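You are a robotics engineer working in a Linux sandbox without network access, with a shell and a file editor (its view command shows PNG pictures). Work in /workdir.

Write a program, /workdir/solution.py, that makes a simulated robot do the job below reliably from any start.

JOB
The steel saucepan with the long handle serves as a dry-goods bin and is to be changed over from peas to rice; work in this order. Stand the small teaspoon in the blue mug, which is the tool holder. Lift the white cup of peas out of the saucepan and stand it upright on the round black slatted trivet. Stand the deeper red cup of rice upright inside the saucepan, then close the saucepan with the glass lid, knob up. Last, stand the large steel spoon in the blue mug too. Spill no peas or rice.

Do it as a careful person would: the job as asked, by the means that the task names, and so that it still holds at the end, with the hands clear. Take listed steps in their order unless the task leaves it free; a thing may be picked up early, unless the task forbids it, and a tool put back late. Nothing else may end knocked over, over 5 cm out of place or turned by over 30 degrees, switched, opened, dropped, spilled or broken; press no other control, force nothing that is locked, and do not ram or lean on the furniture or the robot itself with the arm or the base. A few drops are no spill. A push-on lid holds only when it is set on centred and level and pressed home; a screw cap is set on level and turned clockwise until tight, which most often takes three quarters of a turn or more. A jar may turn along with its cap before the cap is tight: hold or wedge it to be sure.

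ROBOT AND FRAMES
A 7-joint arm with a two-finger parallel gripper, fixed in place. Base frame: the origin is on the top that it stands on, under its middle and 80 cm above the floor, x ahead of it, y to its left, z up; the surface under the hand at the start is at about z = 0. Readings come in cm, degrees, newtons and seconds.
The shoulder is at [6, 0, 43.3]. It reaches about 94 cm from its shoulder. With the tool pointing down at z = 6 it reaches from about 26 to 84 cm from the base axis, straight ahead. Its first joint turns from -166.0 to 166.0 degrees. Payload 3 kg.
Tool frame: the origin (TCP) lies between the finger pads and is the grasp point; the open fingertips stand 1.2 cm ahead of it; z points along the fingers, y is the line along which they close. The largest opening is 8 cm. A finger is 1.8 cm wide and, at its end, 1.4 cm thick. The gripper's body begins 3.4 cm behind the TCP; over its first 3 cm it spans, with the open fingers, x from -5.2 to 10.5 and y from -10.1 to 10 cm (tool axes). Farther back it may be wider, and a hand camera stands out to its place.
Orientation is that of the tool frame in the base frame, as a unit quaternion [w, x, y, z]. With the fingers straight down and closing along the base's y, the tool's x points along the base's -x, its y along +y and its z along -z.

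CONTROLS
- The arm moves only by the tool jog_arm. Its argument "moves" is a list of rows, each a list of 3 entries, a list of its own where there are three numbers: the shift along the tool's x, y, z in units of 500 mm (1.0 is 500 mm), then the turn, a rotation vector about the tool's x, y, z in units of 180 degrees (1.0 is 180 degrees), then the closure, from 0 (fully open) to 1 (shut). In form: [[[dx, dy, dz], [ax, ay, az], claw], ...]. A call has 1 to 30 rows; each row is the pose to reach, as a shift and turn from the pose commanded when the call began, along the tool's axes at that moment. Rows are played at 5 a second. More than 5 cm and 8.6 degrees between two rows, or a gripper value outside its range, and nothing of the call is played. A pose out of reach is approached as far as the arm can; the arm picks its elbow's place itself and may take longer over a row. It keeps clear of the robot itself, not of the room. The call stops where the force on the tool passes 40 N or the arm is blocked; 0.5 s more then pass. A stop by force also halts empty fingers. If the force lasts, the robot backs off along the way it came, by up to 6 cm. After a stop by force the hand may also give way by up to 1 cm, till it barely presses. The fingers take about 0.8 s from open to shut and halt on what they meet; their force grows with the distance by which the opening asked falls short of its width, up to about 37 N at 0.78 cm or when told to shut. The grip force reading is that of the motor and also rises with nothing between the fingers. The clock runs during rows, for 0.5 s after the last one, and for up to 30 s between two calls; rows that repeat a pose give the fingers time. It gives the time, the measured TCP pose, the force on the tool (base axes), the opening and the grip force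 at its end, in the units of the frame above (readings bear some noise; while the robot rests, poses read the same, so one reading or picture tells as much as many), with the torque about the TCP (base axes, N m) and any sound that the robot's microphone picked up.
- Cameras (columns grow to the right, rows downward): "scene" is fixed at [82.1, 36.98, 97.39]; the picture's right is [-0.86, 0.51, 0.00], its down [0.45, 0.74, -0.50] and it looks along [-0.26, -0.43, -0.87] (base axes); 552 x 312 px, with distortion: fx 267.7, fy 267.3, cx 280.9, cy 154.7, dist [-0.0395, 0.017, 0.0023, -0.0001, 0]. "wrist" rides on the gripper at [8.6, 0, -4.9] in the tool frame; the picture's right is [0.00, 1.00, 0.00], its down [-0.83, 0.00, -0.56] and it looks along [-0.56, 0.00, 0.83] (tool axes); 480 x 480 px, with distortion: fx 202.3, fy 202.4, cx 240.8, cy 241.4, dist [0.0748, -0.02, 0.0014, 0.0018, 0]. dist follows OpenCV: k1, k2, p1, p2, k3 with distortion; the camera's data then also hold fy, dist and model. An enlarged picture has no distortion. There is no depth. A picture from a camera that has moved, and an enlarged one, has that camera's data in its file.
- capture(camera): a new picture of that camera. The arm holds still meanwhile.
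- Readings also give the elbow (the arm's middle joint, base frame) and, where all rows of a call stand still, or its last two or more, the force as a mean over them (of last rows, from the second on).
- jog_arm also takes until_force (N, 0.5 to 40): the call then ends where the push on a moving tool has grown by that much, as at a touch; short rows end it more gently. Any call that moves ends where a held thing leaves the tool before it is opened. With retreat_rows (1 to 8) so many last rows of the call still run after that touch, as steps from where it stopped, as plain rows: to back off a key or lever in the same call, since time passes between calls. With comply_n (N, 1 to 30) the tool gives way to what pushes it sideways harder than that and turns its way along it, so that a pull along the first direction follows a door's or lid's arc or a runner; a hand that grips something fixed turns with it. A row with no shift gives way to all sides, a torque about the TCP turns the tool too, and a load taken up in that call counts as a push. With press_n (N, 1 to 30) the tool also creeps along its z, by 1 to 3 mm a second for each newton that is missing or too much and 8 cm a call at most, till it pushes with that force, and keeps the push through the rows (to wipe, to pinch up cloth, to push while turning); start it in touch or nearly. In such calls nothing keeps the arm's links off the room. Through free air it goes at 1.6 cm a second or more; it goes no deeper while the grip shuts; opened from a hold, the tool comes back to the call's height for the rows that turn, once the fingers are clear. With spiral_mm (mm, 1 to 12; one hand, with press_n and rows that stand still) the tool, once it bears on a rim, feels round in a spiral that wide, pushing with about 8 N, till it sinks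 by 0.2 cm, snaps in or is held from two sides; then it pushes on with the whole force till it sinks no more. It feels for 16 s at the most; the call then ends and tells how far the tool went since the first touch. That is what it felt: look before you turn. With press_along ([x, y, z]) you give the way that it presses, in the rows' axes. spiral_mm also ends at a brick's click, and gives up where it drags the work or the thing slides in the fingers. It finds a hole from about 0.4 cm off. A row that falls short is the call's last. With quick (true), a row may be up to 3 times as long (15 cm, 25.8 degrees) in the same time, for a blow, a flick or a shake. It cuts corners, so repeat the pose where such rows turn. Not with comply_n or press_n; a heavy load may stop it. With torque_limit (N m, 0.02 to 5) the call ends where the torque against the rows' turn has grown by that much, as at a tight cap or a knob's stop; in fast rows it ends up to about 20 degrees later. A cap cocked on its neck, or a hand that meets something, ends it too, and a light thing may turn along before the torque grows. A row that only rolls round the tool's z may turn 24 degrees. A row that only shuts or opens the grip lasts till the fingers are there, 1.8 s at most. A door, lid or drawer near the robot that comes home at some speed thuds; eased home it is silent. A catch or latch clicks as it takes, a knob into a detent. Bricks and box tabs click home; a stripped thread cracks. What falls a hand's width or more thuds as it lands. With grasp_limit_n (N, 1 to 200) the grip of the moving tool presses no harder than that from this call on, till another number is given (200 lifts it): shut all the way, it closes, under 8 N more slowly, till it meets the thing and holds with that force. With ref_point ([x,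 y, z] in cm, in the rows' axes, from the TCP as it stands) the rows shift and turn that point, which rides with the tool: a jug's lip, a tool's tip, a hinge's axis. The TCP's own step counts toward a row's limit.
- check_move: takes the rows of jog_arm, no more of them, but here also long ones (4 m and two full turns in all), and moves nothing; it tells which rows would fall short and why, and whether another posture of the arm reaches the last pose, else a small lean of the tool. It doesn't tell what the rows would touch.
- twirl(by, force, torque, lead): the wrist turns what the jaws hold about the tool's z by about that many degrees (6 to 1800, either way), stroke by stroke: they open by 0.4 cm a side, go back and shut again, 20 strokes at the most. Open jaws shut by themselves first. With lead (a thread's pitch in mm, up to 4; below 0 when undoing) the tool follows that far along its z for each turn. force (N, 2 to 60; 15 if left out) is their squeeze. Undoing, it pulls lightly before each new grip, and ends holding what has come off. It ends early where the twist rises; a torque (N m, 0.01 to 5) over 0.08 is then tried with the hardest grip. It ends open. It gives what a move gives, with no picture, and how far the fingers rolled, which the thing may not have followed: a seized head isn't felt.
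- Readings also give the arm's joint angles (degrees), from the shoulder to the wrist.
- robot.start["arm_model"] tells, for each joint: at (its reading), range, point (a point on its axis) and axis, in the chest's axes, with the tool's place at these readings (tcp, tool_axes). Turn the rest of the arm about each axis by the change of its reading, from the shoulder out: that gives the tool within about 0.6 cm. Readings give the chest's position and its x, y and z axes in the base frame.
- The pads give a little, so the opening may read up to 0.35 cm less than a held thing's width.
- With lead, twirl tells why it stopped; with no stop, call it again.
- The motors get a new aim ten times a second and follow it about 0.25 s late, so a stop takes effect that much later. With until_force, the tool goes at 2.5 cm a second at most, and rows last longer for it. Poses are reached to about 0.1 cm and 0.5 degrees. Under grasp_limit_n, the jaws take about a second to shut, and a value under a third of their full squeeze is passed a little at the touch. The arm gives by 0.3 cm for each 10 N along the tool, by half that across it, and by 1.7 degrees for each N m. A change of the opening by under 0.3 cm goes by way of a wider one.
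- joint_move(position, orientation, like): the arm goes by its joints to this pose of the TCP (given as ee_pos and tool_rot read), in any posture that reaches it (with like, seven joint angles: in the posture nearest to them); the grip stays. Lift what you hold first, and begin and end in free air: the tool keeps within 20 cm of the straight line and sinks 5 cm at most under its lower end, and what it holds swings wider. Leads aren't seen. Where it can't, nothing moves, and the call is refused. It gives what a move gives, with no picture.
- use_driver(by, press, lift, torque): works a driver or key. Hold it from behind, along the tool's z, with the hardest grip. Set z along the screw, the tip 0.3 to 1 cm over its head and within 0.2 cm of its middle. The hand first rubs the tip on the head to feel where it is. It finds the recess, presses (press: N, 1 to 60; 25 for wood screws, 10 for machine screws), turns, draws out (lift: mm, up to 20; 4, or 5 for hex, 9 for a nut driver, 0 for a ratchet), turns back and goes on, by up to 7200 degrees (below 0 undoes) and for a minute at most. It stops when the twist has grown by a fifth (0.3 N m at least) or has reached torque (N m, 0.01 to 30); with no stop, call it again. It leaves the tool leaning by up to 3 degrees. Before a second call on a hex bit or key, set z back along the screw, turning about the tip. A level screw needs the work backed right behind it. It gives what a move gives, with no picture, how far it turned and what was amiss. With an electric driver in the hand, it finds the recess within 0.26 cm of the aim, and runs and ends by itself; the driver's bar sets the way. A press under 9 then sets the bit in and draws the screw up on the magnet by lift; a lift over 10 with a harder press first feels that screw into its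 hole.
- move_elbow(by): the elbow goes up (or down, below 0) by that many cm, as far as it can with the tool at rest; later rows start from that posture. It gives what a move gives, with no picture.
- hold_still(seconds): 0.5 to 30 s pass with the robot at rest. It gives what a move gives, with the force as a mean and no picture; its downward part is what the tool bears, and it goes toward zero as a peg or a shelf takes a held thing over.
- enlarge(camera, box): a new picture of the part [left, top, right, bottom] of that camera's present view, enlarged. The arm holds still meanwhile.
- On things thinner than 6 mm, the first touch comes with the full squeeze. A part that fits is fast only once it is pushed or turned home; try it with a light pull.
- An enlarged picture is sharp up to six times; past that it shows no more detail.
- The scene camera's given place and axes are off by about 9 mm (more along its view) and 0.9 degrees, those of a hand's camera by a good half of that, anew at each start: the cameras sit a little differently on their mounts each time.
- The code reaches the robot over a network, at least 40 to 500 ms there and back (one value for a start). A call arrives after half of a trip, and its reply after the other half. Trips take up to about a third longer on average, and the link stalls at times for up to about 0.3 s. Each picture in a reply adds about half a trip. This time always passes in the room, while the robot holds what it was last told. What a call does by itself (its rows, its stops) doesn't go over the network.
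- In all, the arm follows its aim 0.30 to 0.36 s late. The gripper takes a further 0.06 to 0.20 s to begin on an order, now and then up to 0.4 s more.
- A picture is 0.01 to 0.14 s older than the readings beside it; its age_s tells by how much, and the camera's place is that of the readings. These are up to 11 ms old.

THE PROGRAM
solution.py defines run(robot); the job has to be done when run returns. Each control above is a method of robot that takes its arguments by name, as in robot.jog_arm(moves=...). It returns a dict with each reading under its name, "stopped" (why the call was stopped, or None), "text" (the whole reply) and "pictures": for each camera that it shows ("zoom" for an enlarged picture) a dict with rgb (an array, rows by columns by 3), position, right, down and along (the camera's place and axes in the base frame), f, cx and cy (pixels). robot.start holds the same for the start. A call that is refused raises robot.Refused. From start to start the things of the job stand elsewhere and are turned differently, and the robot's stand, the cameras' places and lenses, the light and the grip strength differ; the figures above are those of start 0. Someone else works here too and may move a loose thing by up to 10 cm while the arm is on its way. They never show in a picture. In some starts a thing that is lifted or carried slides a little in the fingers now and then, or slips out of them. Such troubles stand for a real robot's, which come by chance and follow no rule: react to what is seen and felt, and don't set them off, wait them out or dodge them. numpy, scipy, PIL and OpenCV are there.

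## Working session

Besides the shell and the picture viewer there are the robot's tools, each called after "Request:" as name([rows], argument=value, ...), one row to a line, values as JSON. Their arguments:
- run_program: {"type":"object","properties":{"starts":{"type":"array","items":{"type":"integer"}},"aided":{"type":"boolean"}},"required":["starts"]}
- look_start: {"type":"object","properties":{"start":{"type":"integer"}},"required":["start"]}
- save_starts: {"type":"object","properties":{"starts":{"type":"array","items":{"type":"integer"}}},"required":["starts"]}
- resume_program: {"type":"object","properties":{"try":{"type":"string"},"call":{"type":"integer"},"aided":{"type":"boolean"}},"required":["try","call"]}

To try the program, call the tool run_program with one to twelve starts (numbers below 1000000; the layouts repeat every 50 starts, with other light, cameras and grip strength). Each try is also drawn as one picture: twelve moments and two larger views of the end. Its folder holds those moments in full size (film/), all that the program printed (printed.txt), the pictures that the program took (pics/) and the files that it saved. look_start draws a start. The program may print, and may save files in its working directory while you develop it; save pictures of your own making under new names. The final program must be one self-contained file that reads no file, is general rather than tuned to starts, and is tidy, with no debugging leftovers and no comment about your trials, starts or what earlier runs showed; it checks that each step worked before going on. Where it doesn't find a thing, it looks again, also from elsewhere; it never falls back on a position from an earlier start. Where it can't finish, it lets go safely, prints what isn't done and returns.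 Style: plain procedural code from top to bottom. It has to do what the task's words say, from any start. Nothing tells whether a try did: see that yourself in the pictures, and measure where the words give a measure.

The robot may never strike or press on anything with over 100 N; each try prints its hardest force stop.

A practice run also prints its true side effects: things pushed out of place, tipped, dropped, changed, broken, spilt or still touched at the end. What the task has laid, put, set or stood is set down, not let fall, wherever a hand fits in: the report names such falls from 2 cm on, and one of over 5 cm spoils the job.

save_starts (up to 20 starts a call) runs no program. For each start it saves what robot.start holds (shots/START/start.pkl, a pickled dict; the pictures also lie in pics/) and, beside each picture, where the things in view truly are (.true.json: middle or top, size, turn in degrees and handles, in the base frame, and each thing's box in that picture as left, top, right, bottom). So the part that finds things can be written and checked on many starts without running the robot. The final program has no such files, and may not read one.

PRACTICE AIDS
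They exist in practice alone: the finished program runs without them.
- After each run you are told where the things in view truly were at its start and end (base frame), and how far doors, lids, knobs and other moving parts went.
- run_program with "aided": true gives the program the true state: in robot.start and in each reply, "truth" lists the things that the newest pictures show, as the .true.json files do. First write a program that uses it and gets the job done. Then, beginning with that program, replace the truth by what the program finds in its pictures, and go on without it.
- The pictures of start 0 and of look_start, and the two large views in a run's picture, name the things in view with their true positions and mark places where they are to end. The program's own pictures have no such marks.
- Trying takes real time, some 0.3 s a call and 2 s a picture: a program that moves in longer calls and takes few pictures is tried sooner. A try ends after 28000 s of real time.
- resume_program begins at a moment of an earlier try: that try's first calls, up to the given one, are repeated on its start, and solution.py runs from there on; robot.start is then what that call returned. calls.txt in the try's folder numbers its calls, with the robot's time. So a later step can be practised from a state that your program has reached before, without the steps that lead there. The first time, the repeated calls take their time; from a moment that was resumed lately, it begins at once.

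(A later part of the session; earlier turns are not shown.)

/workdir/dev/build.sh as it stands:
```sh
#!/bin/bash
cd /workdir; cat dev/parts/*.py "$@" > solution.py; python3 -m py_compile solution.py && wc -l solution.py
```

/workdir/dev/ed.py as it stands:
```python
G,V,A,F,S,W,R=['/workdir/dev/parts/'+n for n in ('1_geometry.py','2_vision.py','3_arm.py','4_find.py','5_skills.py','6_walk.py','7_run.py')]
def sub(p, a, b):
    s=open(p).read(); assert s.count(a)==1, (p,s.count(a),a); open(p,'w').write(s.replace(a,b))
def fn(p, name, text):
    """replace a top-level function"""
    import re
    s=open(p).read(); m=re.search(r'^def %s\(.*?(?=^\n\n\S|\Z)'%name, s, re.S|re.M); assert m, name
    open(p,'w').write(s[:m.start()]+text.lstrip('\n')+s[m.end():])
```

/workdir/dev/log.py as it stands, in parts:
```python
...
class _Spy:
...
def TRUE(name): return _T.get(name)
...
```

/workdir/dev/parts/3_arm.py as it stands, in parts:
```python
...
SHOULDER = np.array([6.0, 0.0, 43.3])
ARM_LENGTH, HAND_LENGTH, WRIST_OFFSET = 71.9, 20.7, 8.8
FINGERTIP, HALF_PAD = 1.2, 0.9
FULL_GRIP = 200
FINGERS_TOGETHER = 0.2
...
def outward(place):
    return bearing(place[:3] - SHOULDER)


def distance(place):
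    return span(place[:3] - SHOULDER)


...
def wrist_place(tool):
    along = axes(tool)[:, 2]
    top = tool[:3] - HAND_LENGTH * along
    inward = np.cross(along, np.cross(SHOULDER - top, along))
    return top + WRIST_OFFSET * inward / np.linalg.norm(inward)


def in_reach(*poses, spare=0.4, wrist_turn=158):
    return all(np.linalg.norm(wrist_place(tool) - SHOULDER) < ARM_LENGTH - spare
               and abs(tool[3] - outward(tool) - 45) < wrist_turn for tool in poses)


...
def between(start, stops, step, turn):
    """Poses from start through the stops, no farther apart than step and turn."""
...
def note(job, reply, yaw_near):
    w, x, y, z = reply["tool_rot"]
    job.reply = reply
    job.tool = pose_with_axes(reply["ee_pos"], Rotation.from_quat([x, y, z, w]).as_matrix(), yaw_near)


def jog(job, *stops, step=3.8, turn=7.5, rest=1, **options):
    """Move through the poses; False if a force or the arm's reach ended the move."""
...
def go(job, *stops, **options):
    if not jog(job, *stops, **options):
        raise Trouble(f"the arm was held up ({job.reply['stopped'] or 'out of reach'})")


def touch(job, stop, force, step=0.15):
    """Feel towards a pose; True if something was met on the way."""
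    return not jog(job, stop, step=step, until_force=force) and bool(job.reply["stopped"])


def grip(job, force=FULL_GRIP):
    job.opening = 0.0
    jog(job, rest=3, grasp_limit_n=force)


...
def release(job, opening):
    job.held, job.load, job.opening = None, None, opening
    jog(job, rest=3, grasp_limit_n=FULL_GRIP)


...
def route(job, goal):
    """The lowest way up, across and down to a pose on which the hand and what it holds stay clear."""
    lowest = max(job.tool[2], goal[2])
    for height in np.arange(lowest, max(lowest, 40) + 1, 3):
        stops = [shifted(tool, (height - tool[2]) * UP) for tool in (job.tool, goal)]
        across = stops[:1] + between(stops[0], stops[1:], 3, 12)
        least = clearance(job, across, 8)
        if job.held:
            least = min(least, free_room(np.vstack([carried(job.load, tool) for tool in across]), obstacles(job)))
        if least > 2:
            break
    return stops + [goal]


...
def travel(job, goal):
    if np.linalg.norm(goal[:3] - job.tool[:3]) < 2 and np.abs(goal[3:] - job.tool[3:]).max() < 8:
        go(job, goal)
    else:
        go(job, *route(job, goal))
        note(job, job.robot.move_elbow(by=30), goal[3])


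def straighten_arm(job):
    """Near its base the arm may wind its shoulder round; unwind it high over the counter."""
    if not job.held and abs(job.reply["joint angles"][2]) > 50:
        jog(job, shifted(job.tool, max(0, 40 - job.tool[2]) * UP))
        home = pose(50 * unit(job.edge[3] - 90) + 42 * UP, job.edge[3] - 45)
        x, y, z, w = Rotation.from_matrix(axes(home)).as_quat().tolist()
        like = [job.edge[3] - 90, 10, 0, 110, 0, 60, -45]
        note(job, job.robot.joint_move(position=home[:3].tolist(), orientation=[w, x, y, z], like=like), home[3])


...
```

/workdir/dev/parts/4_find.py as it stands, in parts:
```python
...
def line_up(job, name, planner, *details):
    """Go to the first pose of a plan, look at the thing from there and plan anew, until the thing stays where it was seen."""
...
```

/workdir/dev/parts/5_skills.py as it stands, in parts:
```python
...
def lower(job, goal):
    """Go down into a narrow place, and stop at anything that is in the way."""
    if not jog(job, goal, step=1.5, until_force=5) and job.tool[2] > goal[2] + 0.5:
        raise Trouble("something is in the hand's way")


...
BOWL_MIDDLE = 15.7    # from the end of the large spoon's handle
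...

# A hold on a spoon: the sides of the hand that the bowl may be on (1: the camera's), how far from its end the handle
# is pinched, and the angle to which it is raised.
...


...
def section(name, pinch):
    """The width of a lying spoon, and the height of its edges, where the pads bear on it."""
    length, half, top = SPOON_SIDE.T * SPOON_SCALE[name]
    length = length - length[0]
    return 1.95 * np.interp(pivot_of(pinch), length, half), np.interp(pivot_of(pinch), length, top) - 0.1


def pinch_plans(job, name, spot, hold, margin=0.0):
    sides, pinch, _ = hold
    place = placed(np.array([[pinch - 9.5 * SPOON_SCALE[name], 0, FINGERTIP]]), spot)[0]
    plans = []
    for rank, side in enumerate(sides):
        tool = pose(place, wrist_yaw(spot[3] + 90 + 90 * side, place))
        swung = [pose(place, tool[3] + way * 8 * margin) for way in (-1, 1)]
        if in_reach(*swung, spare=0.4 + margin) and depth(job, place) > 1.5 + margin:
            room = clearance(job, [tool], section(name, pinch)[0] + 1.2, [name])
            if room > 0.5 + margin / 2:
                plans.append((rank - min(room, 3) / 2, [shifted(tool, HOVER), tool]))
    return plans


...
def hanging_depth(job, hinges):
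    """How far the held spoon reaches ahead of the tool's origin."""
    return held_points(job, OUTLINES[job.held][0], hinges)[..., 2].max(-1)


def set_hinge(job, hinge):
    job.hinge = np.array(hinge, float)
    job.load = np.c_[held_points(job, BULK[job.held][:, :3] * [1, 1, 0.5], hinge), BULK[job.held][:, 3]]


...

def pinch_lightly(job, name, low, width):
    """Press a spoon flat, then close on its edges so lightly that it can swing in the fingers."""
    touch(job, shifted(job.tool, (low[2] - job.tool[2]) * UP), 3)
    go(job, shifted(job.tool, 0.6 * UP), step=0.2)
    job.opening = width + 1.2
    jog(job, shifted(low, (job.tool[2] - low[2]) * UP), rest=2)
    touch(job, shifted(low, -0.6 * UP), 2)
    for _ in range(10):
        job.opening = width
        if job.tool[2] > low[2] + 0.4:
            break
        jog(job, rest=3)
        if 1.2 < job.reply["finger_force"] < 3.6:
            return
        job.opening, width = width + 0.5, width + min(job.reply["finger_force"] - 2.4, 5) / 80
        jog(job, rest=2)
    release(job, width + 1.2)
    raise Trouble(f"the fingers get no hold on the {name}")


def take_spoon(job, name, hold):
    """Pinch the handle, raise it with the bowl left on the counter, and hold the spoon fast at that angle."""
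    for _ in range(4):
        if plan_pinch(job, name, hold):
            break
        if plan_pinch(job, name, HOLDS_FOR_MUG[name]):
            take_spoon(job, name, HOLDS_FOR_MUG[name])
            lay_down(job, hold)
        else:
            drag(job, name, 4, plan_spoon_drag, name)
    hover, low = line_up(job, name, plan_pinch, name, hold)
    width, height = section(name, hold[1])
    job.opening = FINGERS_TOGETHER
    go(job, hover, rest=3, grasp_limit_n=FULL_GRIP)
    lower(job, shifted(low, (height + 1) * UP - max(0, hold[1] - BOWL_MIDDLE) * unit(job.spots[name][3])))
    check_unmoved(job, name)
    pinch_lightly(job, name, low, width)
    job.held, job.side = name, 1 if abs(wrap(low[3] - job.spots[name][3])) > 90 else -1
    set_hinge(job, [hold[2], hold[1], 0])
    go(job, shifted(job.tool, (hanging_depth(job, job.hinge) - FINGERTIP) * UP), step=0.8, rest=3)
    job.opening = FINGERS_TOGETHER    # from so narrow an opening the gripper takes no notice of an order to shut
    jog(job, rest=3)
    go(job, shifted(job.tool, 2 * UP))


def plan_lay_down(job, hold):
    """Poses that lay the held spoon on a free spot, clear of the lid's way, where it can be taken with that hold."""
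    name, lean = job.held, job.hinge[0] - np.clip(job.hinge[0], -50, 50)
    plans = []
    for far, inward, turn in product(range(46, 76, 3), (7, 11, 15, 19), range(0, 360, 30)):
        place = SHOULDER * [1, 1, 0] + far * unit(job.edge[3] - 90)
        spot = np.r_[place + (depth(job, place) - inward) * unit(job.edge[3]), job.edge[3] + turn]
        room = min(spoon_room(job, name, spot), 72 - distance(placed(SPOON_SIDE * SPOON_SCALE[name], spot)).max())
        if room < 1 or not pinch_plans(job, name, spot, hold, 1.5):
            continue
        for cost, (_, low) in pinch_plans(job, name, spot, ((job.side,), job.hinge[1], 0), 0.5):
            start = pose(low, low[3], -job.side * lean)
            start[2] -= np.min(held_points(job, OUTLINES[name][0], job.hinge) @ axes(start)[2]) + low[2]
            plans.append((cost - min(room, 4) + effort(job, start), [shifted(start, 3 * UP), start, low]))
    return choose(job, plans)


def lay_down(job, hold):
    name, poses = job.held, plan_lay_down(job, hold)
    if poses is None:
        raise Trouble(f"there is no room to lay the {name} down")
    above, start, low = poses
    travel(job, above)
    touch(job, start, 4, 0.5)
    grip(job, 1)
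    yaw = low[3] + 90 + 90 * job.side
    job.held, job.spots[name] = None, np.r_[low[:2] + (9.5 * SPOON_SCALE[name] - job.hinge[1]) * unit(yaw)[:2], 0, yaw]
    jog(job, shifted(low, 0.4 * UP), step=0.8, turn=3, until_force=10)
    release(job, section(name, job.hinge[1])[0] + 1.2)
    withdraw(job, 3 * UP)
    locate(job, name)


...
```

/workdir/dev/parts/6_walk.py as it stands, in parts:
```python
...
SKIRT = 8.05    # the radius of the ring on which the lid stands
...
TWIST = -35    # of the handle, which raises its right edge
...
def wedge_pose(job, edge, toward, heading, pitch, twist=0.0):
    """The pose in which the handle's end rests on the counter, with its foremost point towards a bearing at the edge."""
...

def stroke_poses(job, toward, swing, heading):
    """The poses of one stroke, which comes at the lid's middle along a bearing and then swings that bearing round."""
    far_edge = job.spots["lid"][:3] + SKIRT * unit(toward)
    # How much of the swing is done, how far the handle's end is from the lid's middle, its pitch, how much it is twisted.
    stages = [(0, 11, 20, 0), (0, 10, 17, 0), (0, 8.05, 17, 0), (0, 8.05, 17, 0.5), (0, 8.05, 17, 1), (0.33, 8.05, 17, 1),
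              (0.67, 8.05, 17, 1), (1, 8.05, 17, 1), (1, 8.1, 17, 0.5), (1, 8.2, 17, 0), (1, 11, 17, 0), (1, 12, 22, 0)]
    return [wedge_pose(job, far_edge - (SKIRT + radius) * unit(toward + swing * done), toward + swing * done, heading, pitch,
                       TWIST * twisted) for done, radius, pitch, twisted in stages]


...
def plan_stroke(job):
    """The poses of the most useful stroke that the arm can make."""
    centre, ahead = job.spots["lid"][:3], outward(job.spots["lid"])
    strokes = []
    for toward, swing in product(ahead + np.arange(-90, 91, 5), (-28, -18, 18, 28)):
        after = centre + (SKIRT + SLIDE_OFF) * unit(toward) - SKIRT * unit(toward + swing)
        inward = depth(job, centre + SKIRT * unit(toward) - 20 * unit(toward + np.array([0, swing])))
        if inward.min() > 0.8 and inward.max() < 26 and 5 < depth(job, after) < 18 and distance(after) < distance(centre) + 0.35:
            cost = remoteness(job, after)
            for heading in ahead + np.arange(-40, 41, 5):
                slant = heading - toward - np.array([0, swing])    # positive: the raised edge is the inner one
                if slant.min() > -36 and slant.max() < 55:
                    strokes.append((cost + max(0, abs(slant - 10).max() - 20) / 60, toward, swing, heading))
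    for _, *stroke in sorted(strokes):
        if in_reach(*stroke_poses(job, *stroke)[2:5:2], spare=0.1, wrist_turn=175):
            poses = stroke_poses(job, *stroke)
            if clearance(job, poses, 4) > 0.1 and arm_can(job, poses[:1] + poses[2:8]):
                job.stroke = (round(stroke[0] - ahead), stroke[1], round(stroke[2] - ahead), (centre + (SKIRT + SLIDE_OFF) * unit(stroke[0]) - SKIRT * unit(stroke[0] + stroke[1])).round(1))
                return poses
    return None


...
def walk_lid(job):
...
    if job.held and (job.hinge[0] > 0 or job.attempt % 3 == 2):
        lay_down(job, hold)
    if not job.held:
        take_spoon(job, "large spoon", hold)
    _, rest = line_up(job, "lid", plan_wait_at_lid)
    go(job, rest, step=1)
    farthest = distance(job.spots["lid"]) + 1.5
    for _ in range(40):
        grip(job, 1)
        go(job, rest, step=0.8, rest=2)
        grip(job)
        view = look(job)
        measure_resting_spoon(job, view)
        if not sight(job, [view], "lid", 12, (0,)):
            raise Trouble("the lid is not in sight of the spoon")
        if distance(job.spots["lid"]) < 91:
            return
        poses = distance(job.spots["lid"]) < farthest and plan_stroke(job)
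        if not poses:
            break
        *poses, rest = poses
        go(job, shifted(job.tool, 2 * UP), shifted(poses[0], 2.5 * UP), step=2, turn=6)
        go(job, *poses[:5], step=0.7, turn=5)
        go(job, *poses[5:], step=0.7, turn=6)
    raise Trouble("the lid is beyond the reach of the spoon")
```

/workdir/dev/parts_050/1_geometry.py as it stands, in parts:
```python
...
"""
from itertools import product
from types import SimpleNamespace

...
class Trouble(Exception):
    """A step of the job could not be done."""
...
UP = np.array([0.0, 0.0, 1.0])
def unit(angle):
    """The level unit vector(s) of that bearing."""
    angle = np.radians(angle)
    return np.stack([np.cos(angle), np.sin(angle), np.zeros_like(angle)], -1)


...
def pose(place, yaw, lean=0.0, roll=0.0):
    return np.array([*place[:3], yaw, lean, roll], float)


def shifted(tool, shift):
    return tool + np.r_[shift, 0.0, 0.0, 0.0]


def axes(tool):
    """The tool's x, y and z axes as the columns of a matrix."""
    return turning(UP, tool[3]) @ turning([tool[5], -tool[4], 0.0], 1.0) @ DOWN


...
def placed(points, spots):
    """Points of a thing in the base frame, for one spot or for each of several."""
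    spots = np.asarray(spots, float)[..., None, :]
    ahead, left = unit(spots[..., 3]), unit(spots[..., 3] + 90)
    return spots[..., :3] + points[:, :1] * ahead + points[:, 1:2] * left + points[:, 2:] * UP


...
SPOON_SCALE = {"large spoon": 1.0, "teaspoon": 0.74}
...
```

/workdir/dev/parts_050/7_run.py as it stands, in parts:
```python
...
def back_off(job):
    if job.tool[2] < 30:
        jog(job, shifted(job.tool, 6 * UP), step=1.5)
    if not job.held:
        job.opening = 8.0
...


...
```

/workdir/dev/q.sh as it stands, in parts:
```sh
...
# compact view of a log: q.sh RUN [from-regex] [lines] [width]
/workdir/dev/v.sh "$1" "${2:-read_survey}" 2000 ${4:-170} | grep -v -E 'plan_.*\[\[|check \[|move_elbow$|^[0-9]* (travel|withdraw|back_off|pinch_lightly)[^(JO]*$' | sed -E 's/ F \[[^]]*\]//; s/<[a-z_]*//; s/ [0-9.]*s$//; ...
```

Request:
resume_program(try="051_start5", call=168, aided=true)

```text
start 5: the program ran to its end; ended at 522 s after 95 calls; force stops 0; side effects: none; picture: runs/052_start5/film.png
truly, at the start (base frame, cm): teaspoon middle [84.1, 4.9, 0.7], turned 88.0 degrees; mug middle [85.0, -22.8, 4.8], turned -90.0 degrees; cup of peas middle [67.0, -19.0, 4.3], turned 180.0 degrees; trivet middle [33.8, -7.7, 0.9], turned -8.0 degrees; cup of rice middle [49.4, -26.3, 4.3], turned 153.0 degrees; saucepan middle [67.0, -27.4, 4.9], turned -90.0 degrees; saucepan lid middle [115.3, 2.8, 2.9], turned 55.0 degrees; spoon middle [69.7, -0.1, 0.9], turned 180.0 degrees; quail egg middle [27.2, -40.8, 18.1], turned -32.0 degrees; quail egg middle [29.7, -42.7, 18.5], turned -31.0 degrees; aluminium pot middle [25.0, -41.5, 18.4], turned 180.0 degrees; quail egg middle [24.4, -41.9, 17.7], turned 29.0 degrees; quail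 egg middle [27.0, -43.7, 17.5], turned -151.0 degrees; skimmer middle [16.3, -38.5, 24.2], turned 149.0 degrees; quail egg middle [26.8, -45.9, 20.0], turned 25.0 degrees; left burner knob middle [25.0, -18.9, 5.1], turned to 0.0 degrees (shut 0.0, open 160.0)
truly, at the end (base frame, cm): teaspoon middle [80.3, -1.4, 0.7], turned 88.0 degrees; mug middle [85.0, -22.8, 4.8], turned -90.0 degrees; cup of peas middle [33.9, -7.7, 5.6], turned 179.0 degrees; trivet middle [33.8, -7.7, 0.9], turned -8.0 degrees; cup of rice middle [66.9, -19.2, 4.8], turned 166.0 degrees; saucepan middle [67.0, -27.3, 4.9], turned -90.0 degrees; saucepan lid middle [115.3, 2.8, 2.9], turned 55.0 degrees; spoon middle [69.8, 2.8, 0.9], turned 165.0 degrees
truly, parts that move: left burner knob turns from 0 (shut) to 160 (open) degrees: 0 at the start, 0 to 0 on the way, 0 at the end

17.6 4 0: g:w3.53 f5 c(8.3,0.4) r8.26 t4 | TROUBLE the large spoon slipped out of the fingers
18.3 4 0: g:w3.14 f3 c(8.8,0.4) r8.79 t0 | TROUBLE the large spoon slipped out of the fingers
18.8 4 0: g:w0.0 f9 c(10.5,0.4) r10.54 t17 | TROUBLE the large spoon slipped out of the fingers
17.6 4 0.5: g:w3.52 f5 c(8.3,0.9) r8.31 t5 | TROUBLE the large spoon slipped out of the fingers
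18.3 8 0: g:w0.03 f0 c(10.4,0.3) r10.45 t14 | TROUBLE the large spoon slipped out of the fingers
```

```bash
cd /workdir; cat > dev/t_tip.py <<'E'

def tjob(robot):
    job = SimpleNamespace(robot=robot, mount=np.zeros(6), spots={}, in_mug=[], held=None, load=None, opening=8.0, attempt=0, edge=np.array([74.6, 13.7, 0.0, 90.2]))
    for k, v in {'saucepan': (57, -19, 0, 0), 'mug': (74, -18, 0, -90), 'trivet': (27, 4, 0, 0), 'rice cup': (41, -20, 0, 0), 'lid': (97.9, .4, 0, 0)}.items(): job.spots[k] = np.array(v, float)
    joints = robot.start["joint angles"]; note(job, robot.start, joints[0] + joints[2] - joints[6])
    return job
def st(job, tag):
    t = TRUE('spoon'); c = (np.array(t[0]) - job.tool[:3]) @ axes(job.tool)
    print(f"{tag}:w{job.reply['grip_width']} r{np.hypot(c[0], c[2]):.2f} t{t[2]}", end='|')
def locate(job, name):
    jog(job); t = TRUE('spoon'); job.spots[name] = np.array([*t[0][:2], 0, t[1]])
def run(robot):
    robot = _Spy(robot); job = tjob(robot); name = 'large spoon'
    go(job, shifted(job.tool, (43 - job.tool[2]) * UP)); go(job, pose([55, 0, 40], 180)); locate(job, name)
    for p, force, up in [(16.6, 4, 0), (16.6, 4, .5), (16.6, 4, .8), (16.9, 4, 0.5), (16.6, 4, 1.0), (16.2, 4, .8), (16.9, 4, .8)]:
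        print(); print(p, up, end=': ')
        try:
            hold = ((-1,), p, -62)
            hover, low = line_up(job, name, plan_pinch, name, hold)
            job.opening = FINGERS_TOGETHER; go(job, hover, rest=3, grasp_limit_n=FULL_GRIP)
            lower(job, shifted(low, 2.3 * UP - (p - BOWL_MIDDLE) * unit(job.spots[name][3])))
            touch(job, shifted(job.tool, (low[2] - job.tool[2]) * UP), 3)
            go(job, shifted(job.tool, 0.6 * UP), step=0.2)
            job.opening = 5.0; jog(job, shifted(low, (job.tool[2] - low[2]) * UP), rest=2)
            touch(job, shifted(low, -0.6 * UP), 2)
            if up: go(job, shifted(job.tool, up * UP))
            grip(job, force); jog(job, rest=5); st(job, 'g')
            job.held, job.side = name, -1; set_hinge(job, [-62, p, 0])
            go(job, shifted(job.tool, (hanging_depth(job, job.hinge) - FINGERTIP) * UP), step=0.8, rest=3); st(job, 'up')
            grip(job)
            go(job, shifted(job.tool, 2 * UP))
            rest = wedge_pose(job, np.array([84., 6, 0]), 0, 0, 20)
            travel(job, shifted(rest, 5 * UP)); go(job, rest, step=1)
            for k in range(3):
                grip(job, 1); go(job, rest, rest=2); grip(job); st(job, 's')
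            lay_down(job, hold)
        except Trouble as e:
            print('TROUBLE', e, end=''); job.held = None; back_off(job); locate(job, name)
E
dev/build.sh dev/log.py dev/t_tip.py
```

```text
1317 solution.py
```

Request:
run_program(starts=[35], aided=true)

```text
start 35: the program ran to its end; ended at 88 s after 53 calls; force stops 0; side effects: none; picture: runs/053_start35/film.png
truly, at the start (base frame, cm): teaspoon middle [57.3, 7.7, 0.7], turned 157.0 degrees; mug middle [74.2, -19.4, 4.8], turned -82.0 degrees; cup of peas middle [57.0, -19.0, 4.3], turned 180.0 degrees; trivet middle [27.0, 4.2, 0.9], turned -119.0 degrees; cup of rice middle [41.2, -20.3, 4.3], turned -78.0 degrees; saucepan middle [57.0, -27.3, 4.9], turned -90.0 degrees; saucepan lid middle [97.9, 0.4, 2.9], turned -115.0 degrees; spoon middle [59.7, -0.1, 0.9], turned 180.0 degrees; quail egg middle [19.7, -42.7, 18.5], turned -31.0 degrees; quail egg middle [17.2, -40.8, 18.1], turned -32.0 degrees; quail egg middle [16.8, -45.9, 20.0], turned 25.0 degrees; aluminium pot middle [15.0, -41.5, 18.4], turned 180.0 degrees; quail egg middle [17.0, -43.7, 17.5], turned -151.0 degrees; quail egg middle [18.9, -46.0, 18.0], turned -51.0 degrees; quail egg middle [14.6, -44.6, 19.0], turned -111.0 degrees; quail egg middle [14.4, -41.9, 17.7], turned 29.0 degrees
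truly, at the end (base frame, cm): teaspoon middle [57.3, 7.7, 0.7], turned 157.0 degrees; mug middle [74.2, -19.4, 4.8], turned -82.0 degrees; cup of peas middle [57.0, -19.0, 4.3], turned 180.0 degrees; trivet middle [27.0, 4.2, 0.9], turned -119.0 degrees; cup of rice middle [41.2, -20.3, 4.3], turned -78.0 degrees; saucepan middle [57.0, -27.3, 4.9], turned -90.0 degrees; saucepan lid middle [97.9, 0.4, 2.9], turned -115.0 degrees; spoon middle [59.7, -0.1, 0.9], turned 180.0 degrees

16.6 0: TROUBLE the hand finds no way to the large spoon
16.6 0.5: TROUBLE the hand finds no way to the large spoon
16.6 0.8: TROUBLE the hand finds no way to the large spoon
16.9 0.5: TROUBLE the hand finds no way to the large spoon
16.6 1.0: TROUBLE the hand finds no way to the large spoon
16.2 0.8: TROUBLE the hand finds no way to the large spoon
16.9 0.8: TROUBLE the hand finds no way to the large spoon
```

```bash
cd /workdir; sed -i "s/'mug': (74, -18, 0, -90), 'trivet': (27, 4, 0, 0), 'rice cup': (41, -20, 0, 0), 'lid': (97.9, .4, 0, 0)/'mug': (72.5, -18.5, 0, 98), 'trivet': (34.9, 3.7, 0, 0), 'rice cup': (40, -16, 0, 0), 'lid': (93.8, 3.6, 0, 0), 'teaspoon': (69, 3, 0, 180)/; s/np.array(\[84., 6, 0\])/np.array([81., 9, 0])/" dev/t_tip.py; dev/build.sh dev/log.py dev/t_tip.py
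```

```text
1317 solution.py
```

Request:
run_program(starts=[21], aided=true)

```text
start 21: the program ran to its end; ended at 332 s after 176 calls; force stops 0; side effects: none; picture: runs/054_start21/film.png
truly, at the start (base frame, cm): teaspoon middle [69.0, 3.0, 0.7], turned 180.0 degrees; mug middle [72.3, -16.6, 4.8], turned 98.0 degrees; cup of peas middle [57.0, -19.0, 4.3], turned 180.0 degrees; trivet middle [34.9, 3.7, 0.9], turned 96.0 degrees; cup of rice middle [40.4, -16.1, 4.3], turned -43.0 degrees; saucepan middle [57.0, -27.3, 4.9], turned -90.0 degrees; saucepan lid middle [93.8, 3.6, 2.9], turned 144.0 degrees; spoon middle [64.3, 9.8, 0.9], turned 176.0 degrees; aluminium pot middle [15.0, -41.5, 18.4], turned 180.0 degrees; quail egg middle [16.8, -45.9, 20.0], turned 25.0 degrees; left burner knob middle [15.0, -18.9, 5.1], turned to 0.0 degrees (shut 0.0, open 160.0); skimmer middle [6.3, -38.5, 24.2], turned 149.0 degrees; quail egg middle [12.8, -46.3, 20.3], turned -171.0 degrees
truly, at the end (base frame, cm): teaspoon middle [69.0, 2.8, 0.7], turned 180.0 degrees; mug middle [72.3, -16.6, 4.8], turned 98.0 degrees; cup of peas middle [57.0, -19.0, 4.3], turned 180.0 degrees; trivet middle [34.9, 3.7, 0.9], turned 96.0 degrees; cup of rice middle [40.4, -16.1, 4.3], turned -43.0 degrees; saucepan middle [57.0, -27.3, 4.9], turned -90.0 degrees; saucepan lid middle [93.8, 3.6, 2.9], turned 144.0 degrees; spoon middle [54.3, 0.4, 0.9], turned 147.0 degrees; left burner knob middle [15.0, -18.9, 5.1], turned to 0.0 degrees (shut 0.0, open 160.0)
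truly, parts that move: left burner knob turns from 0 (shut) to 160 (open) degrees: 0 at the start, 0 to 0 on the way, 0 at the end; right pot cupboard door turns from 0 (shut) to 108 (open) degrees: 0 at the start, 0 to 0 on the way, 0 at the end

16.6 0: g:w3.91 r7.15 t0|TROUBLE the large spoon slipped out of the fingers
16.6 0.5: g:w3.93 r7.11 t3|up:w3.94 r7.23 t61|s:w3.82 r7.22 t19|s:w3.87 r7.22 t19|s:w3.9 r7.26 t19|
16.6 0.8: g:w3.92 r7.18 t2|TROUBLE the arm was held up (out of reach)
16.9 0.5: g:w3.88 r7.49 t0|TROUBLE the large spoon slipped out of the fingers
16.6 1.0: g:w0.51 r6.84 t17|TROUBLE the large spoon slipped out of the fingers
16.2 0.8: g:w3.91 r6.83 t0|up:w3.91 r7.14 t41|s:w3.89 r7.18 t18|s:w3.86 r7.12 t18|s:w3.87 r7.29 t18|
16.9 0.8: g:w3.88 r7.50 t4|TROUBLE the arm was held up (out of reach)
```

```bash
cd /workdir; python - <<'E'
import sys; sys.path.insert(0,'dev')
from ed import *
sub(W,'''    hold = ((-1,), np.clip(distance(job.spots["lid"]) - 91.6, BOWL_MIDDLE, 18.8), -62)    # no nearer the tip than need be
''','''    short = np.clip(distance(job.spots["lid"]) - 107.2, 0, 1.25)    # made up for by a grip at the very corner of the pads
    hold = Hold((-1,), BOWL_MIDDLE + 0.4 * short, -62, 0.6 * short)
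''')
sub(S,'''# A hold on a spoon: the sides of the hand that the bowl may be on (1: the camera's), how far from its end the handle
# is pinched, and the angle to which it is raised.
HOLDS_FOR_MUG = {"teaspoon": ((-1, 1), 3.2, 58), "large spoon": ((-1, 1), 4.2, 58)}
''','''# A hold on a spoon: the sides of the hand that the bowl may be on (1: the camera's), how far from the handle's end it
# is pinched, the angle to which it is raised, and how high over the counter the fingertips close.
Hold = namedtuple("Hold", "sides pinch angle height", defaults=(0, 0))
HOLDS_FOR_MUG = {"teaspoon": Hold((-1, 1), 3.2, 58), "large spoon": Hold((-1, 1), 4.2, 58)}
''')
sub(G,"from itertools import product\n","from collections import namedtuple\nfrom itertools import product\n")
sub(S,'''    sides, pinch, _ = hold
    place = placed(np.array([[pinch - 9.5 * SPOON_SCALE[name], 0, FINGERTIP]]), spot)[0]
    plans = []
    for rank, side in enumerate(sides):''','''    place = placed(np.array([[hold.pinch - 9.5 * SPOON_SCALE[name], 0, FINGERTIP]]), spot)[0]
    plans = []
    for rank, side in enumerate(hold.sides):''')
sub(S,"section(name, pinch)[0] + 1.2, [name])","section(name, hold.pinch)[0] + 1.2, [name])")
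sub(S,"((job.side,), job.hinge[1], 0), 0.5)","Hold((job.side,), job.hinge[1]), 0.5)")
fn(S,'pinch_lightly','''def pinch_lightly(job, name, hold, low):
    """Press a spoon flat, then close on its edges so lightly that it can swing in the fingers."""
    width = section(name, hold.pinch)[0]
    touch(job, low, 3)
    go(job, shifted(job.tool, 0.6 * UP), step=0.2)
    job.opening = width + 1.2
    jog(job, rest=2)
    touch(job, shifted(low, -0.6 * UP), 2)
    down = job.tool[2] < low[2] + 0.4
    if hold.height:
        go(job, shifted(job.tool, hold.height * UP))
    for _ in range(10 if down else 0):
        job.opening = width
        jog(job, rest=3)
        force = job.reply["finger_force"]
        if 1.2 < force < 3.6:
            return
        job.opening, width = width + 0.5, width + (min(force - 2.4, 5) / 80 if force > 0.6 else -0.06)
        jog(job, rest=2)
    release(job, width + 1.2)
    raise Trouble(f"the fingers get no hold on the {name}")
''')
sub(S,"    width, height = section(name, hold[1])\n","")
sub(S,"    lower(job, shifted(low, (height + 1) * UP - max(0, hold[1] - BOWL_MIDDLE) * unit(job.spots[name][3])))","    lower(job, shifted(low, (section(name, hold.pinch)[1] + 1) * UP))")
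sub(S,"pinch_lightly(job, name, low, width)\n    job.held","pinch_lightly(job, name, hold, low)\n    job.held")
sub(S,"set_hinge(job, [hold[2], hold[1], 0])","set_hinge(job, [hold.angle, hold.pinch, 0])")
sub(S,"release(job, section(name, job.hinge[1])[0] + 1.2)","release(job, job.reply[\"grip_width\"] + 1.2)")
fn(W,'stroke_poses','''def stroke_poses(job, toward, swing, heading, shy):
    """The poses of one stroke, which comes at the lid's middle along a bearing and then swings that bearing round."""
    far_edge = job.spots["lid"][:3] + SKIRT * unit(toward)
    # How much of the swing is done, how far the handle's end is from the lid's ring, its pitch, how much it is twisted.
    stages = [(0, 3, 20, 0), (0, 2, 17, 0), (0, shy, 17, 0), (0, shy, 17, 0.5), (0, shy, 17, 1), (0.33, shy / 2, 17, 1),
              (0.67, 0, 17, 1), (1, 0, 17, 1), (1, 0.05, 17, 0.5), (1, 0.15, 17, 0), (1, 3, 17, 0), (1, 4, 22, 0)]
    return [wedge_pose(job, far_edge - (2 * SKIRT + back) * unit(toward + swing * done), toward + swing * done, heading, pitch,
                       TWIST * twisted) for done, back, pitch, twisted in stages]
''')
sub(W,'''            for heading in ahead + np.arange(-40, 41, 5):''','''            for heading, shy in product(ahead + np.arange(-40, 41, 5), (0, 0.3) if distance(centre) > 107 else (0,)):''')
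sub(W,"strokes.append((cost + max(0, abs(slant - 10).max() - 20) / 60, toward, swing, heading))","strokes.append((cost + 1.5 * shy + max(0, abs(slant - 10).max() - 20) / 60, toward, swing, heading, shy))")
sub(W,"round(stroke[2] - ahead), (centre","round(stroke[2] - ahead) + stroke[3], (centre")
E
f() { grep -v "plan_.*\[\[\|move_elbow" | sed -E 's/stopped in row [0-9]*: //; s/the force on the tool changed.*(spoon|$)/T \1/; s/ F \[[^]]*\]//' | cut -c1-${1:-170}; }
echo == 12; sed -n 21,100p runs/051_start12/log.txt | f | grep -v "pinch_lightly<\|withdraw" | head -50
```

```text
== 12
   * plan_pinch None 0.0s
   * plan_pinch None 0.0s
17 travel<line_up  [50.83, 54.89, 12.36] w 8.02     
19 capture
   * search ('teaspoon', [53.77, 57.9, 0.0, 225.12], 0.77) 1.6s
21 travel<line_up  [50.5, 54.69, 12.19] w 8.02     
23 drag<take_spoon {'grasp_limit_n': 200} [50.49, 54.69, 12.24] w 0.22     
24 lower<drag {'until_force': 5} [50.49, 54.64, 3.75] w 0.22     
25 capture
   * search ('teaspoon', [53.74, 57.82, 0.0, 225.2], 0.71) 1.9s
26 touch<drag {'until_force': 2} [50.53, 54.65, 2.3] w 0.18   T 
27 drag<take_spoon {'press_n': 4} [50.53, 54.66, 2.28] w 0.18     
28 drag<take_spoon {'press_n': 4} [48.01, 51.59, 2.28] w 0.17      teaspoon([51.2,55.0,0.7],-135.0,2)
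31 capture
   * search ('teaspoon', [51.2, 54.83, 0.0, 224.94], 0.76) 2.1s
34 travel<line_up  [53.89, 57.7, 11.29] w 7.99     
36 capture
   * search ('teaspoon', [51.15, 54.83, 0.0, 225.12], 0.72) 1.9s
38 travel<line_up  [53.95, 57.47, 11.2] w 7.99     
39 take_spoon<stand_spoon {'grasp_limit_n': 200} [53.84, 57.59, 11.19] w 0.13     
40 lower<take_spoon {'until_force': 5} [53.86, 57.59, 2.32] w 0.13     
41 capture
   * search ('teaspoon', [44.1, 63.46, 0.0, 353.12], 0.19) 1.8s
42 touch<pinch_lightly {'until_force': 3} [53.85, 57.57, 1.87] w 0.13   T 
45 touch<pinch_lightly {'until_force': 2} [53.74, 57.55, 1.25] w 2.13   T 
59 take_spoon<stand_spoon  [53.86, 57.52, 10.67] w 0.7   the held thing left the tool; the commanded pose is now the measured one   teaspoon([54.8,58.5,0.7],-135.0,5)
60 back_off  [53.91, 57.47, 16.72] w 0.7     
61 back_off {'grasp_limit_n': 200} [53.93, 57.45, 22.81] w 7.99     
64 travel<line_up  [53.81, 57.47, 11.05] w 7.99     
66 capture
   * search ('teaspoon', [54.77, 58.38, 0.0, 224.93], 0.76) 1.9s
   * plan_pinch None 0.0s
68 travel<look_around_for  [53.61, 57.1, 32.1] w 7.99     
70 capture
   * search ('teaspoon', [54.77, 58.48, 0.0, 225.32], 0.74) 2.6s
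71 back_off {'grasp_limit_n': 200} [53.6, 57.11, 32.11] w 7.99     
   * plan_pinch None 0.0s
   * plan_pinch None 0.0s
73 travel<line_up  [51.49, 55.21, 12.23] w 7.99     
75 capture
   * search ('teaspoon', [54.75, 58.36, 0.0, 224.93], 0.72) 1.8s
77 travel<line_up  [51.49, 55.21, 12.24] w 7.99     
78 drag<take_spoon {'grasp_limit_n': 200} [51.57, 55.0, 12.2] w 0.23     
79 lower<drag {'until_force': 5} [51.5, 54.96, 3.61] w 0.23     
80 capture
   * search ('teaspoon', [54.72, 58.36, 0.0, 224.57], 0.66) 1.8s
81 touch<drag {'until_force': 2} [51.46, 55.23, 2.33] w 0.23   T 
82 drag<take_spoon {'press_n': 4} [51.49, 55.23, 2.31] w 0.23     
```

```bash
cd /workdir; f() { grep -v "move_elbow" | sed -E 's/stopped in row [0-9]*: //; s/the force on the tool changed.*(spoon|$)/T \1/' | cut -c1-${1:-170}; }
echo == 14; grep -n -B3 -A1 "its limit" runs/051_start14/log.txt | f 230; grep -n -B12 -A14 "plan_into_mug None" runs/051_start14/log.txt | f 150 | head -40; echo == 27; grep -n "rice cup'" runs/051_start27/log.txt | f 100 | head -20
```

```text
== 14
305-259 touch<pinch_lightly {'until_force': 3} [57.83, 2.85, 2.24] F [1.4, -0.3, 0.4] w 0.14   T 
306-260 pinch_lightly<take_spoon  [57.73, 2.75, 2.98] F [-0.2, -0.1, -0.6] w 0.14     
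307-261 pinch_lightly<take_spoon  [57.84, 2.67, 2.96] F [-0.7, 0.0, 0.1] w 5.11     
308:262 touch<pinch_lightly {'until_force': 2} [57.86, 2.79, 1.25] F [0.8, -0.8, 0.1] w 5.11   the force on the tool passed its limit at 40 N (the readings are from after the stop); the commanded pose is now the measured one  
309-263 pinch_lightly<take_spoon  [57.93, 2.73, 1.25] F [0.5, 0.2, -0.2] w 3.93 f1.0    
61-54 check ['plan_into_mug'] would fall short: row 3, 4, 5, 6, 7, 8, 9, 10, 11 (row 3: the arm is stretched; short by 1.1 cm and 9.0 degrees; another
62-55 check ['plan_into_mug'] would fall short: row 3, 4, 5, 6, 7, 8, 9, 10, 11 (row 3: the arm is stretched; short by 1.6 cm and 14.0 degrees; anothe
63-56 check ['plan_into_mug'] would fall short: row 3, 4, 5, 6, 7, 8 (row 3: the arm is stretched; short by 1.0 cm and 8.0 degrees; another posture of
64-57 check ['plan_into_mug'] would fall short: row 3, 4, 5, 6, 7, 8, 9, 10, 11 (row 3: the arm is stretched; short by 1.6 cm and 13.0 degrees; anothe
65-58 check ['plan_into_mug'] would fall short: row 3, 4, 5, 6, 7, 8, 9 (row 3: the arm is stretched; short by 1.0 cm and 9.0 degrees; another posture
66-59 check ['plan_into_mug'] would fall short: row 3, 4, 5, 6, 7, 8, 9, 10, 11 (row 3: the arm is stretched; short by 1.9 cm and 16.0 degrees; anothe
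67-60 check ['plan_into_mug'] would fall short: row 3, 4, 5, 6, 7, 8 (row 3: the arm is stretched; short by 1.0 cm and 9.0 degrees; another posture of
68-61 check ['plan_into_mug'] would fall short: row 3, 4, 5, 6, 7, 8, 9, 10, 11 (row 3: the arm is stretched; short by 1.9 cm and 16.0 degrees; anothe
69-62 check ['plan_into_mug'] would fall short: row 3, 4, 5, 6, 7, 8, 9 (row 3: the arm is stretched; short by 1.2 cm and 11.0 degrees; another postur
70-63 check ['plan_into_mug'] would fall short: row 3, 4, 5, 6, 7, 8, 9, 10, 11, 12 (row 3: the arm is stretched; short by 1.2 cm and 10.0 degrees; an
71-64 check ['plan_into_mug'] would fall short: row 3, 4, 5, 6, 7, 8, 9 (row 3: the arm is stretched; short by 1.3 cm and 13.0 degrees; another postur
72-65 check ['plan_into_mug'] would fall short: row 3, 4, 5, 6, 7, 8, 9, 10, 11 (row 3: the arm is stretched; short by 2.0 cm and 17.0 degrees; anothe
73:   * plan_into_mug None 9.5s
74-66 check ['look_around_for'] would fall short: row 4, 5 (row 4: the arm is stretched; short by 0.8 cm and 7.0 degrees; another posture of the arm r
75-67 check ['look_around_for'] would fall short: row 3, 4, 5, 6, 7, 8 (row 3: the arm is stretched; short by 1.2 cm and 14.0 degrees; another posture
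76-69 travel<look_around_for  [73.57, -18.04, 25.59] F [-0.2, -0.4, 0.0] w 0.73      teaspoon([76.9,-18.9,21.8],-15.0,39)
78-71 capture
79-   * search ('mug', [92.51, -23.3, 0.0, 268.0], 0.6) 0.1s
80-72 back_off  [73.49, -18.0, 31.65] F [-0.1, 0.3, -0.1] w 0.73      teaspoon([76.8,-18.9,27.8],-15.0,39)
81-   * plan_into_mug [[89.4, -22.5, 23.7, 164.9, -41.0, 0.0], [89.4, -22.5, 12.7, 164.9, -41.0, 0.0]] 0.4s
82-   * plan_into_mug [[89.4, -22.5, 23.7, 164.9, -41.0, 0.0], [89.4, -22.5, 12.7, 164.9, -41.0, 0.0]] 0.4s
83-75 travel<line_up  [82.81, -20.63, 31.8] F [-0.2, 0.0, 0.6] w 0.73      teaspoon([82.8,-20.0,26.7],90.0,74)
84-76 travel<line_up  [89.28, -22.41, 23.61] F [0.1, 0.5, -0.7] w 0.73      teaspoon([90.9,-22.9,18.7],-18.0,100)
86-78 capture
87-   * search ('mug', [92.31, -23.27, 0.0, 268.0], 0.8) 0.0s
== 27
240:   * search ('rice cup', [61.99, -14.37, 0.0, 0.0], 0.74) 0.1s
246:   * search ('rice cup', [61.97, -14.42, 0.0, 0.0], 0.51) 0.0s
265:   * search ('rice cup', [77.19, -18.71, 0.5, 0.0], 0.62) 0.0s
```

```bash
cd /workdir; f() { grep -v "move_elbow" | sed -E 's/stopped in row [0-9]*: //; s/the force on the tool changed.*(spoon|$)/T \1/' | cut -c1-${1:-170}; }
grep -E "^(4[3-9]|5[0-9]) " runs/051_start12/log.txt | f 140 | sed -E 's/pinch_lightly<take_spoon//; s/F \[[^]]*\]//' ; echo == 27; sed -n '1,240p' runs/051_start27/log.txt | grep -n "pea cup'" | tail -1;  awk 'NR>=105 && NR<=240' runs/051_start27/log.txt | f 250 | awk '/ check /{c++; if(c>2) next} !/ check /{c=0} {print}' | tail -32
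```

```text
43   [53.92, 57.58, 2.52]  w 0.13      teaspoon([51.2,54.9,0.7],-135.0,0)
44   [53.88, 57.48, 2.53]  w 2.13     
45 touch<pinch_lightly {'until_force': 2} [53.74, 57.55, 1.25]  w 2.13   T 
46   [53.74, 57.55, 1.25]  w 0.86 f0.7    
47   [53.74, 57.55, 1.25]  w 1.35     
48   [53.74, 57.55, 1.25]  w 0.95     
49   [53.74, 57.55, 1.25]  w 1.34     
50   [53.74, 57.55, 1.25]  w 0.88 f1.1    
51   [53.74, 57.55, 1.25]  w 1.36     
52   [53.74, 57.55, 1.25]  w 0.92     
53   [53.74, 57.55, 1.25]  w 1.31     
54   [53.75, 57.56, 1.25]  w 0.88     
55   [53.74, 57.56, 1.25]  w 1.29     
56   [53.74, 57.56, 1.25]  w 0.82 f4.3    
57   [53.75, 57.56, 1.25]  w 1.32     
58   [53.75, 57.56, 1.25]  w 0.86 f3.4    
59 take_spoon<stand_spoon  [53.86, 57.52, 10.67]  w 0.7   the held thing left the tool; the commanded pose is now the meas
== 27
114:   * search ('pea cup', [38.75, 2.08, 1.8, 0.0], 0.81) 0.1s
86 travel<line_up  [34.37, 3.21, 13.79] F [0.4, -0.1, -1.3] w 0.41      cupofpeas([38.7,2.1,10.8],-163.0,1)
87 lower<set_down {'until_force': 5} [34.22, 3.21, 10.3] F [-0.1, 0.0, -1.7] w 0.41      cupofpeas([38.5,2.1,7.2],-163.0,1)
88 capture
   * search ('trivet', [38.73, 2.05, 0.0, 0.0], 0.5) 0.1s
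89 touch<set_down {'until_force': 4} [34.49, 3.27, 8.67] F [0.1, 0.0, -0.3] w 0.41   T 
90 release<set_down {'grasp_limit_n': 200} [34.49, 3.27, 8.67] F [0.1, -0.3, -1.1] w 2.02     
91 withdraw<set_down  [34.58, 3.24, 12.74] F [-1.8, 1.0, 0.1] w 2.02     
92 withdraw<set_down  [34.56, 3.22, 20.7] F [-0.7, -0.6, -0.2] w 7.97     
93 capture
   * search ('pea cup', [38.75, 2.08, 1.8, 0.0], 0.81) 0.1s
94 check ['plan_cup_pinch'] would fall short: row 4, 5, 6, 7, 8, 9, 10, 11 (row 4: joint 5, 6 at its end (1 is at the shoulder); short by 0.5 cm and 4.0 degrees; another posture of the arm reaches t
95 check ['plan_cup_pinch'] would fall short: row 3, 4, 5 (row 3: joint 5, 6 at its end (1 is at the shoulder); short by 7.2 cm and 4.0 degrees; another posture of the arm reaches the last pose)
   * plan_cup_pinch None 3.4s
109 check ['look_around_for'] would fall short: row 3, 4 (row 3: joint 5, 6 at its end (1 is at the shoulder); short by 16.8 cm and 11.0 degrees; another posture of the arm reaches the last pose)
110 check ['look_around_for'] would fall short: row 2, 3, 4 (row 2: joint 5, 6 at its end (1 is at the shoulder); short by 4.0 cm and 6.0 degrees; another posture of the arm reaches the last pose)
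209 back_off  [34.44, 3.46, 26.64] F [0.5, 0.3, 0.2] w 7.97     
210 back_off {'grasp_limit_n': 200} [34.44, 3.47, 26.63] F [0.1, 0.6, 0.1] w 7.97     
211 straighten_arm  [34.18, 3.68, 29.39] F [-0.2, -0.1, -0.7] w 7.97    OOR 
212 joint_move
   * plan_cup_pinch [[62.1, -10.1, 7.5, 180.2, 0.0, 6.5]] 2.5s
214 travel<line_up  [62.2, -10.09, 41.95] F [-0.6, 0.3, 0.0] w 7.97     
215 travel<line_up  [62.16, -10.2, 17.51] F [0.8, -0.6, 0.3] w 7.97     
217 capture
   * search ('rice cup', [61.99, -14.37, 0.0, 0.0], 0.74) 0.1s
```

```bash
cd /workdir; python - <<'E'
import sys; sys.path.insert(0,'dev')
from ed import *
sub(A,'''def in_reach(*poses, spare=0.4, wrist_turn=158):
    return all(np.linalg.norm(wrist_place(tool) - SHOULDER) < ARM_LENGTH - spare
               and abs(tool[3] - outward(tool) - 45) < wrist_turn for tool in poses)
''','''def slack(tool):
    """How much farther the arm could stretch than a pose needs."""
    return ARM_LENGTH - np.linalg.norm(wrist_place(tool) - SHOULDER)


def in_reach(*poses, spare=0.4, wrist_turn=158):
    return all(slack(tool) > spare and abs(tool[3] - outward(tool) - 45) < wrist_turn for tool in poses)
''')
sub(A,'''        stops = [shifted(tool, (height - tool[2]) * UP) for tool in (job.tool, goal)]
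''','''        first, last = (shifted(tool, (height - tool[2]) * UP) for tool in (job.tool, goal))
        stops = [shifted(tool, min(0, slack(tool) - 1) * unit(outward(tool))) for tool in [first] + between(first, [last], 15, 30)]
''')
sub(A,'abs(job.reply["joint angles"][2]) > 50:','max(abs(job.reply["joint angles"][k]) for k in (2, 4)) > 50:')
E
dev/build.sh dev/log.py
```

```text
1288 solution.py
```

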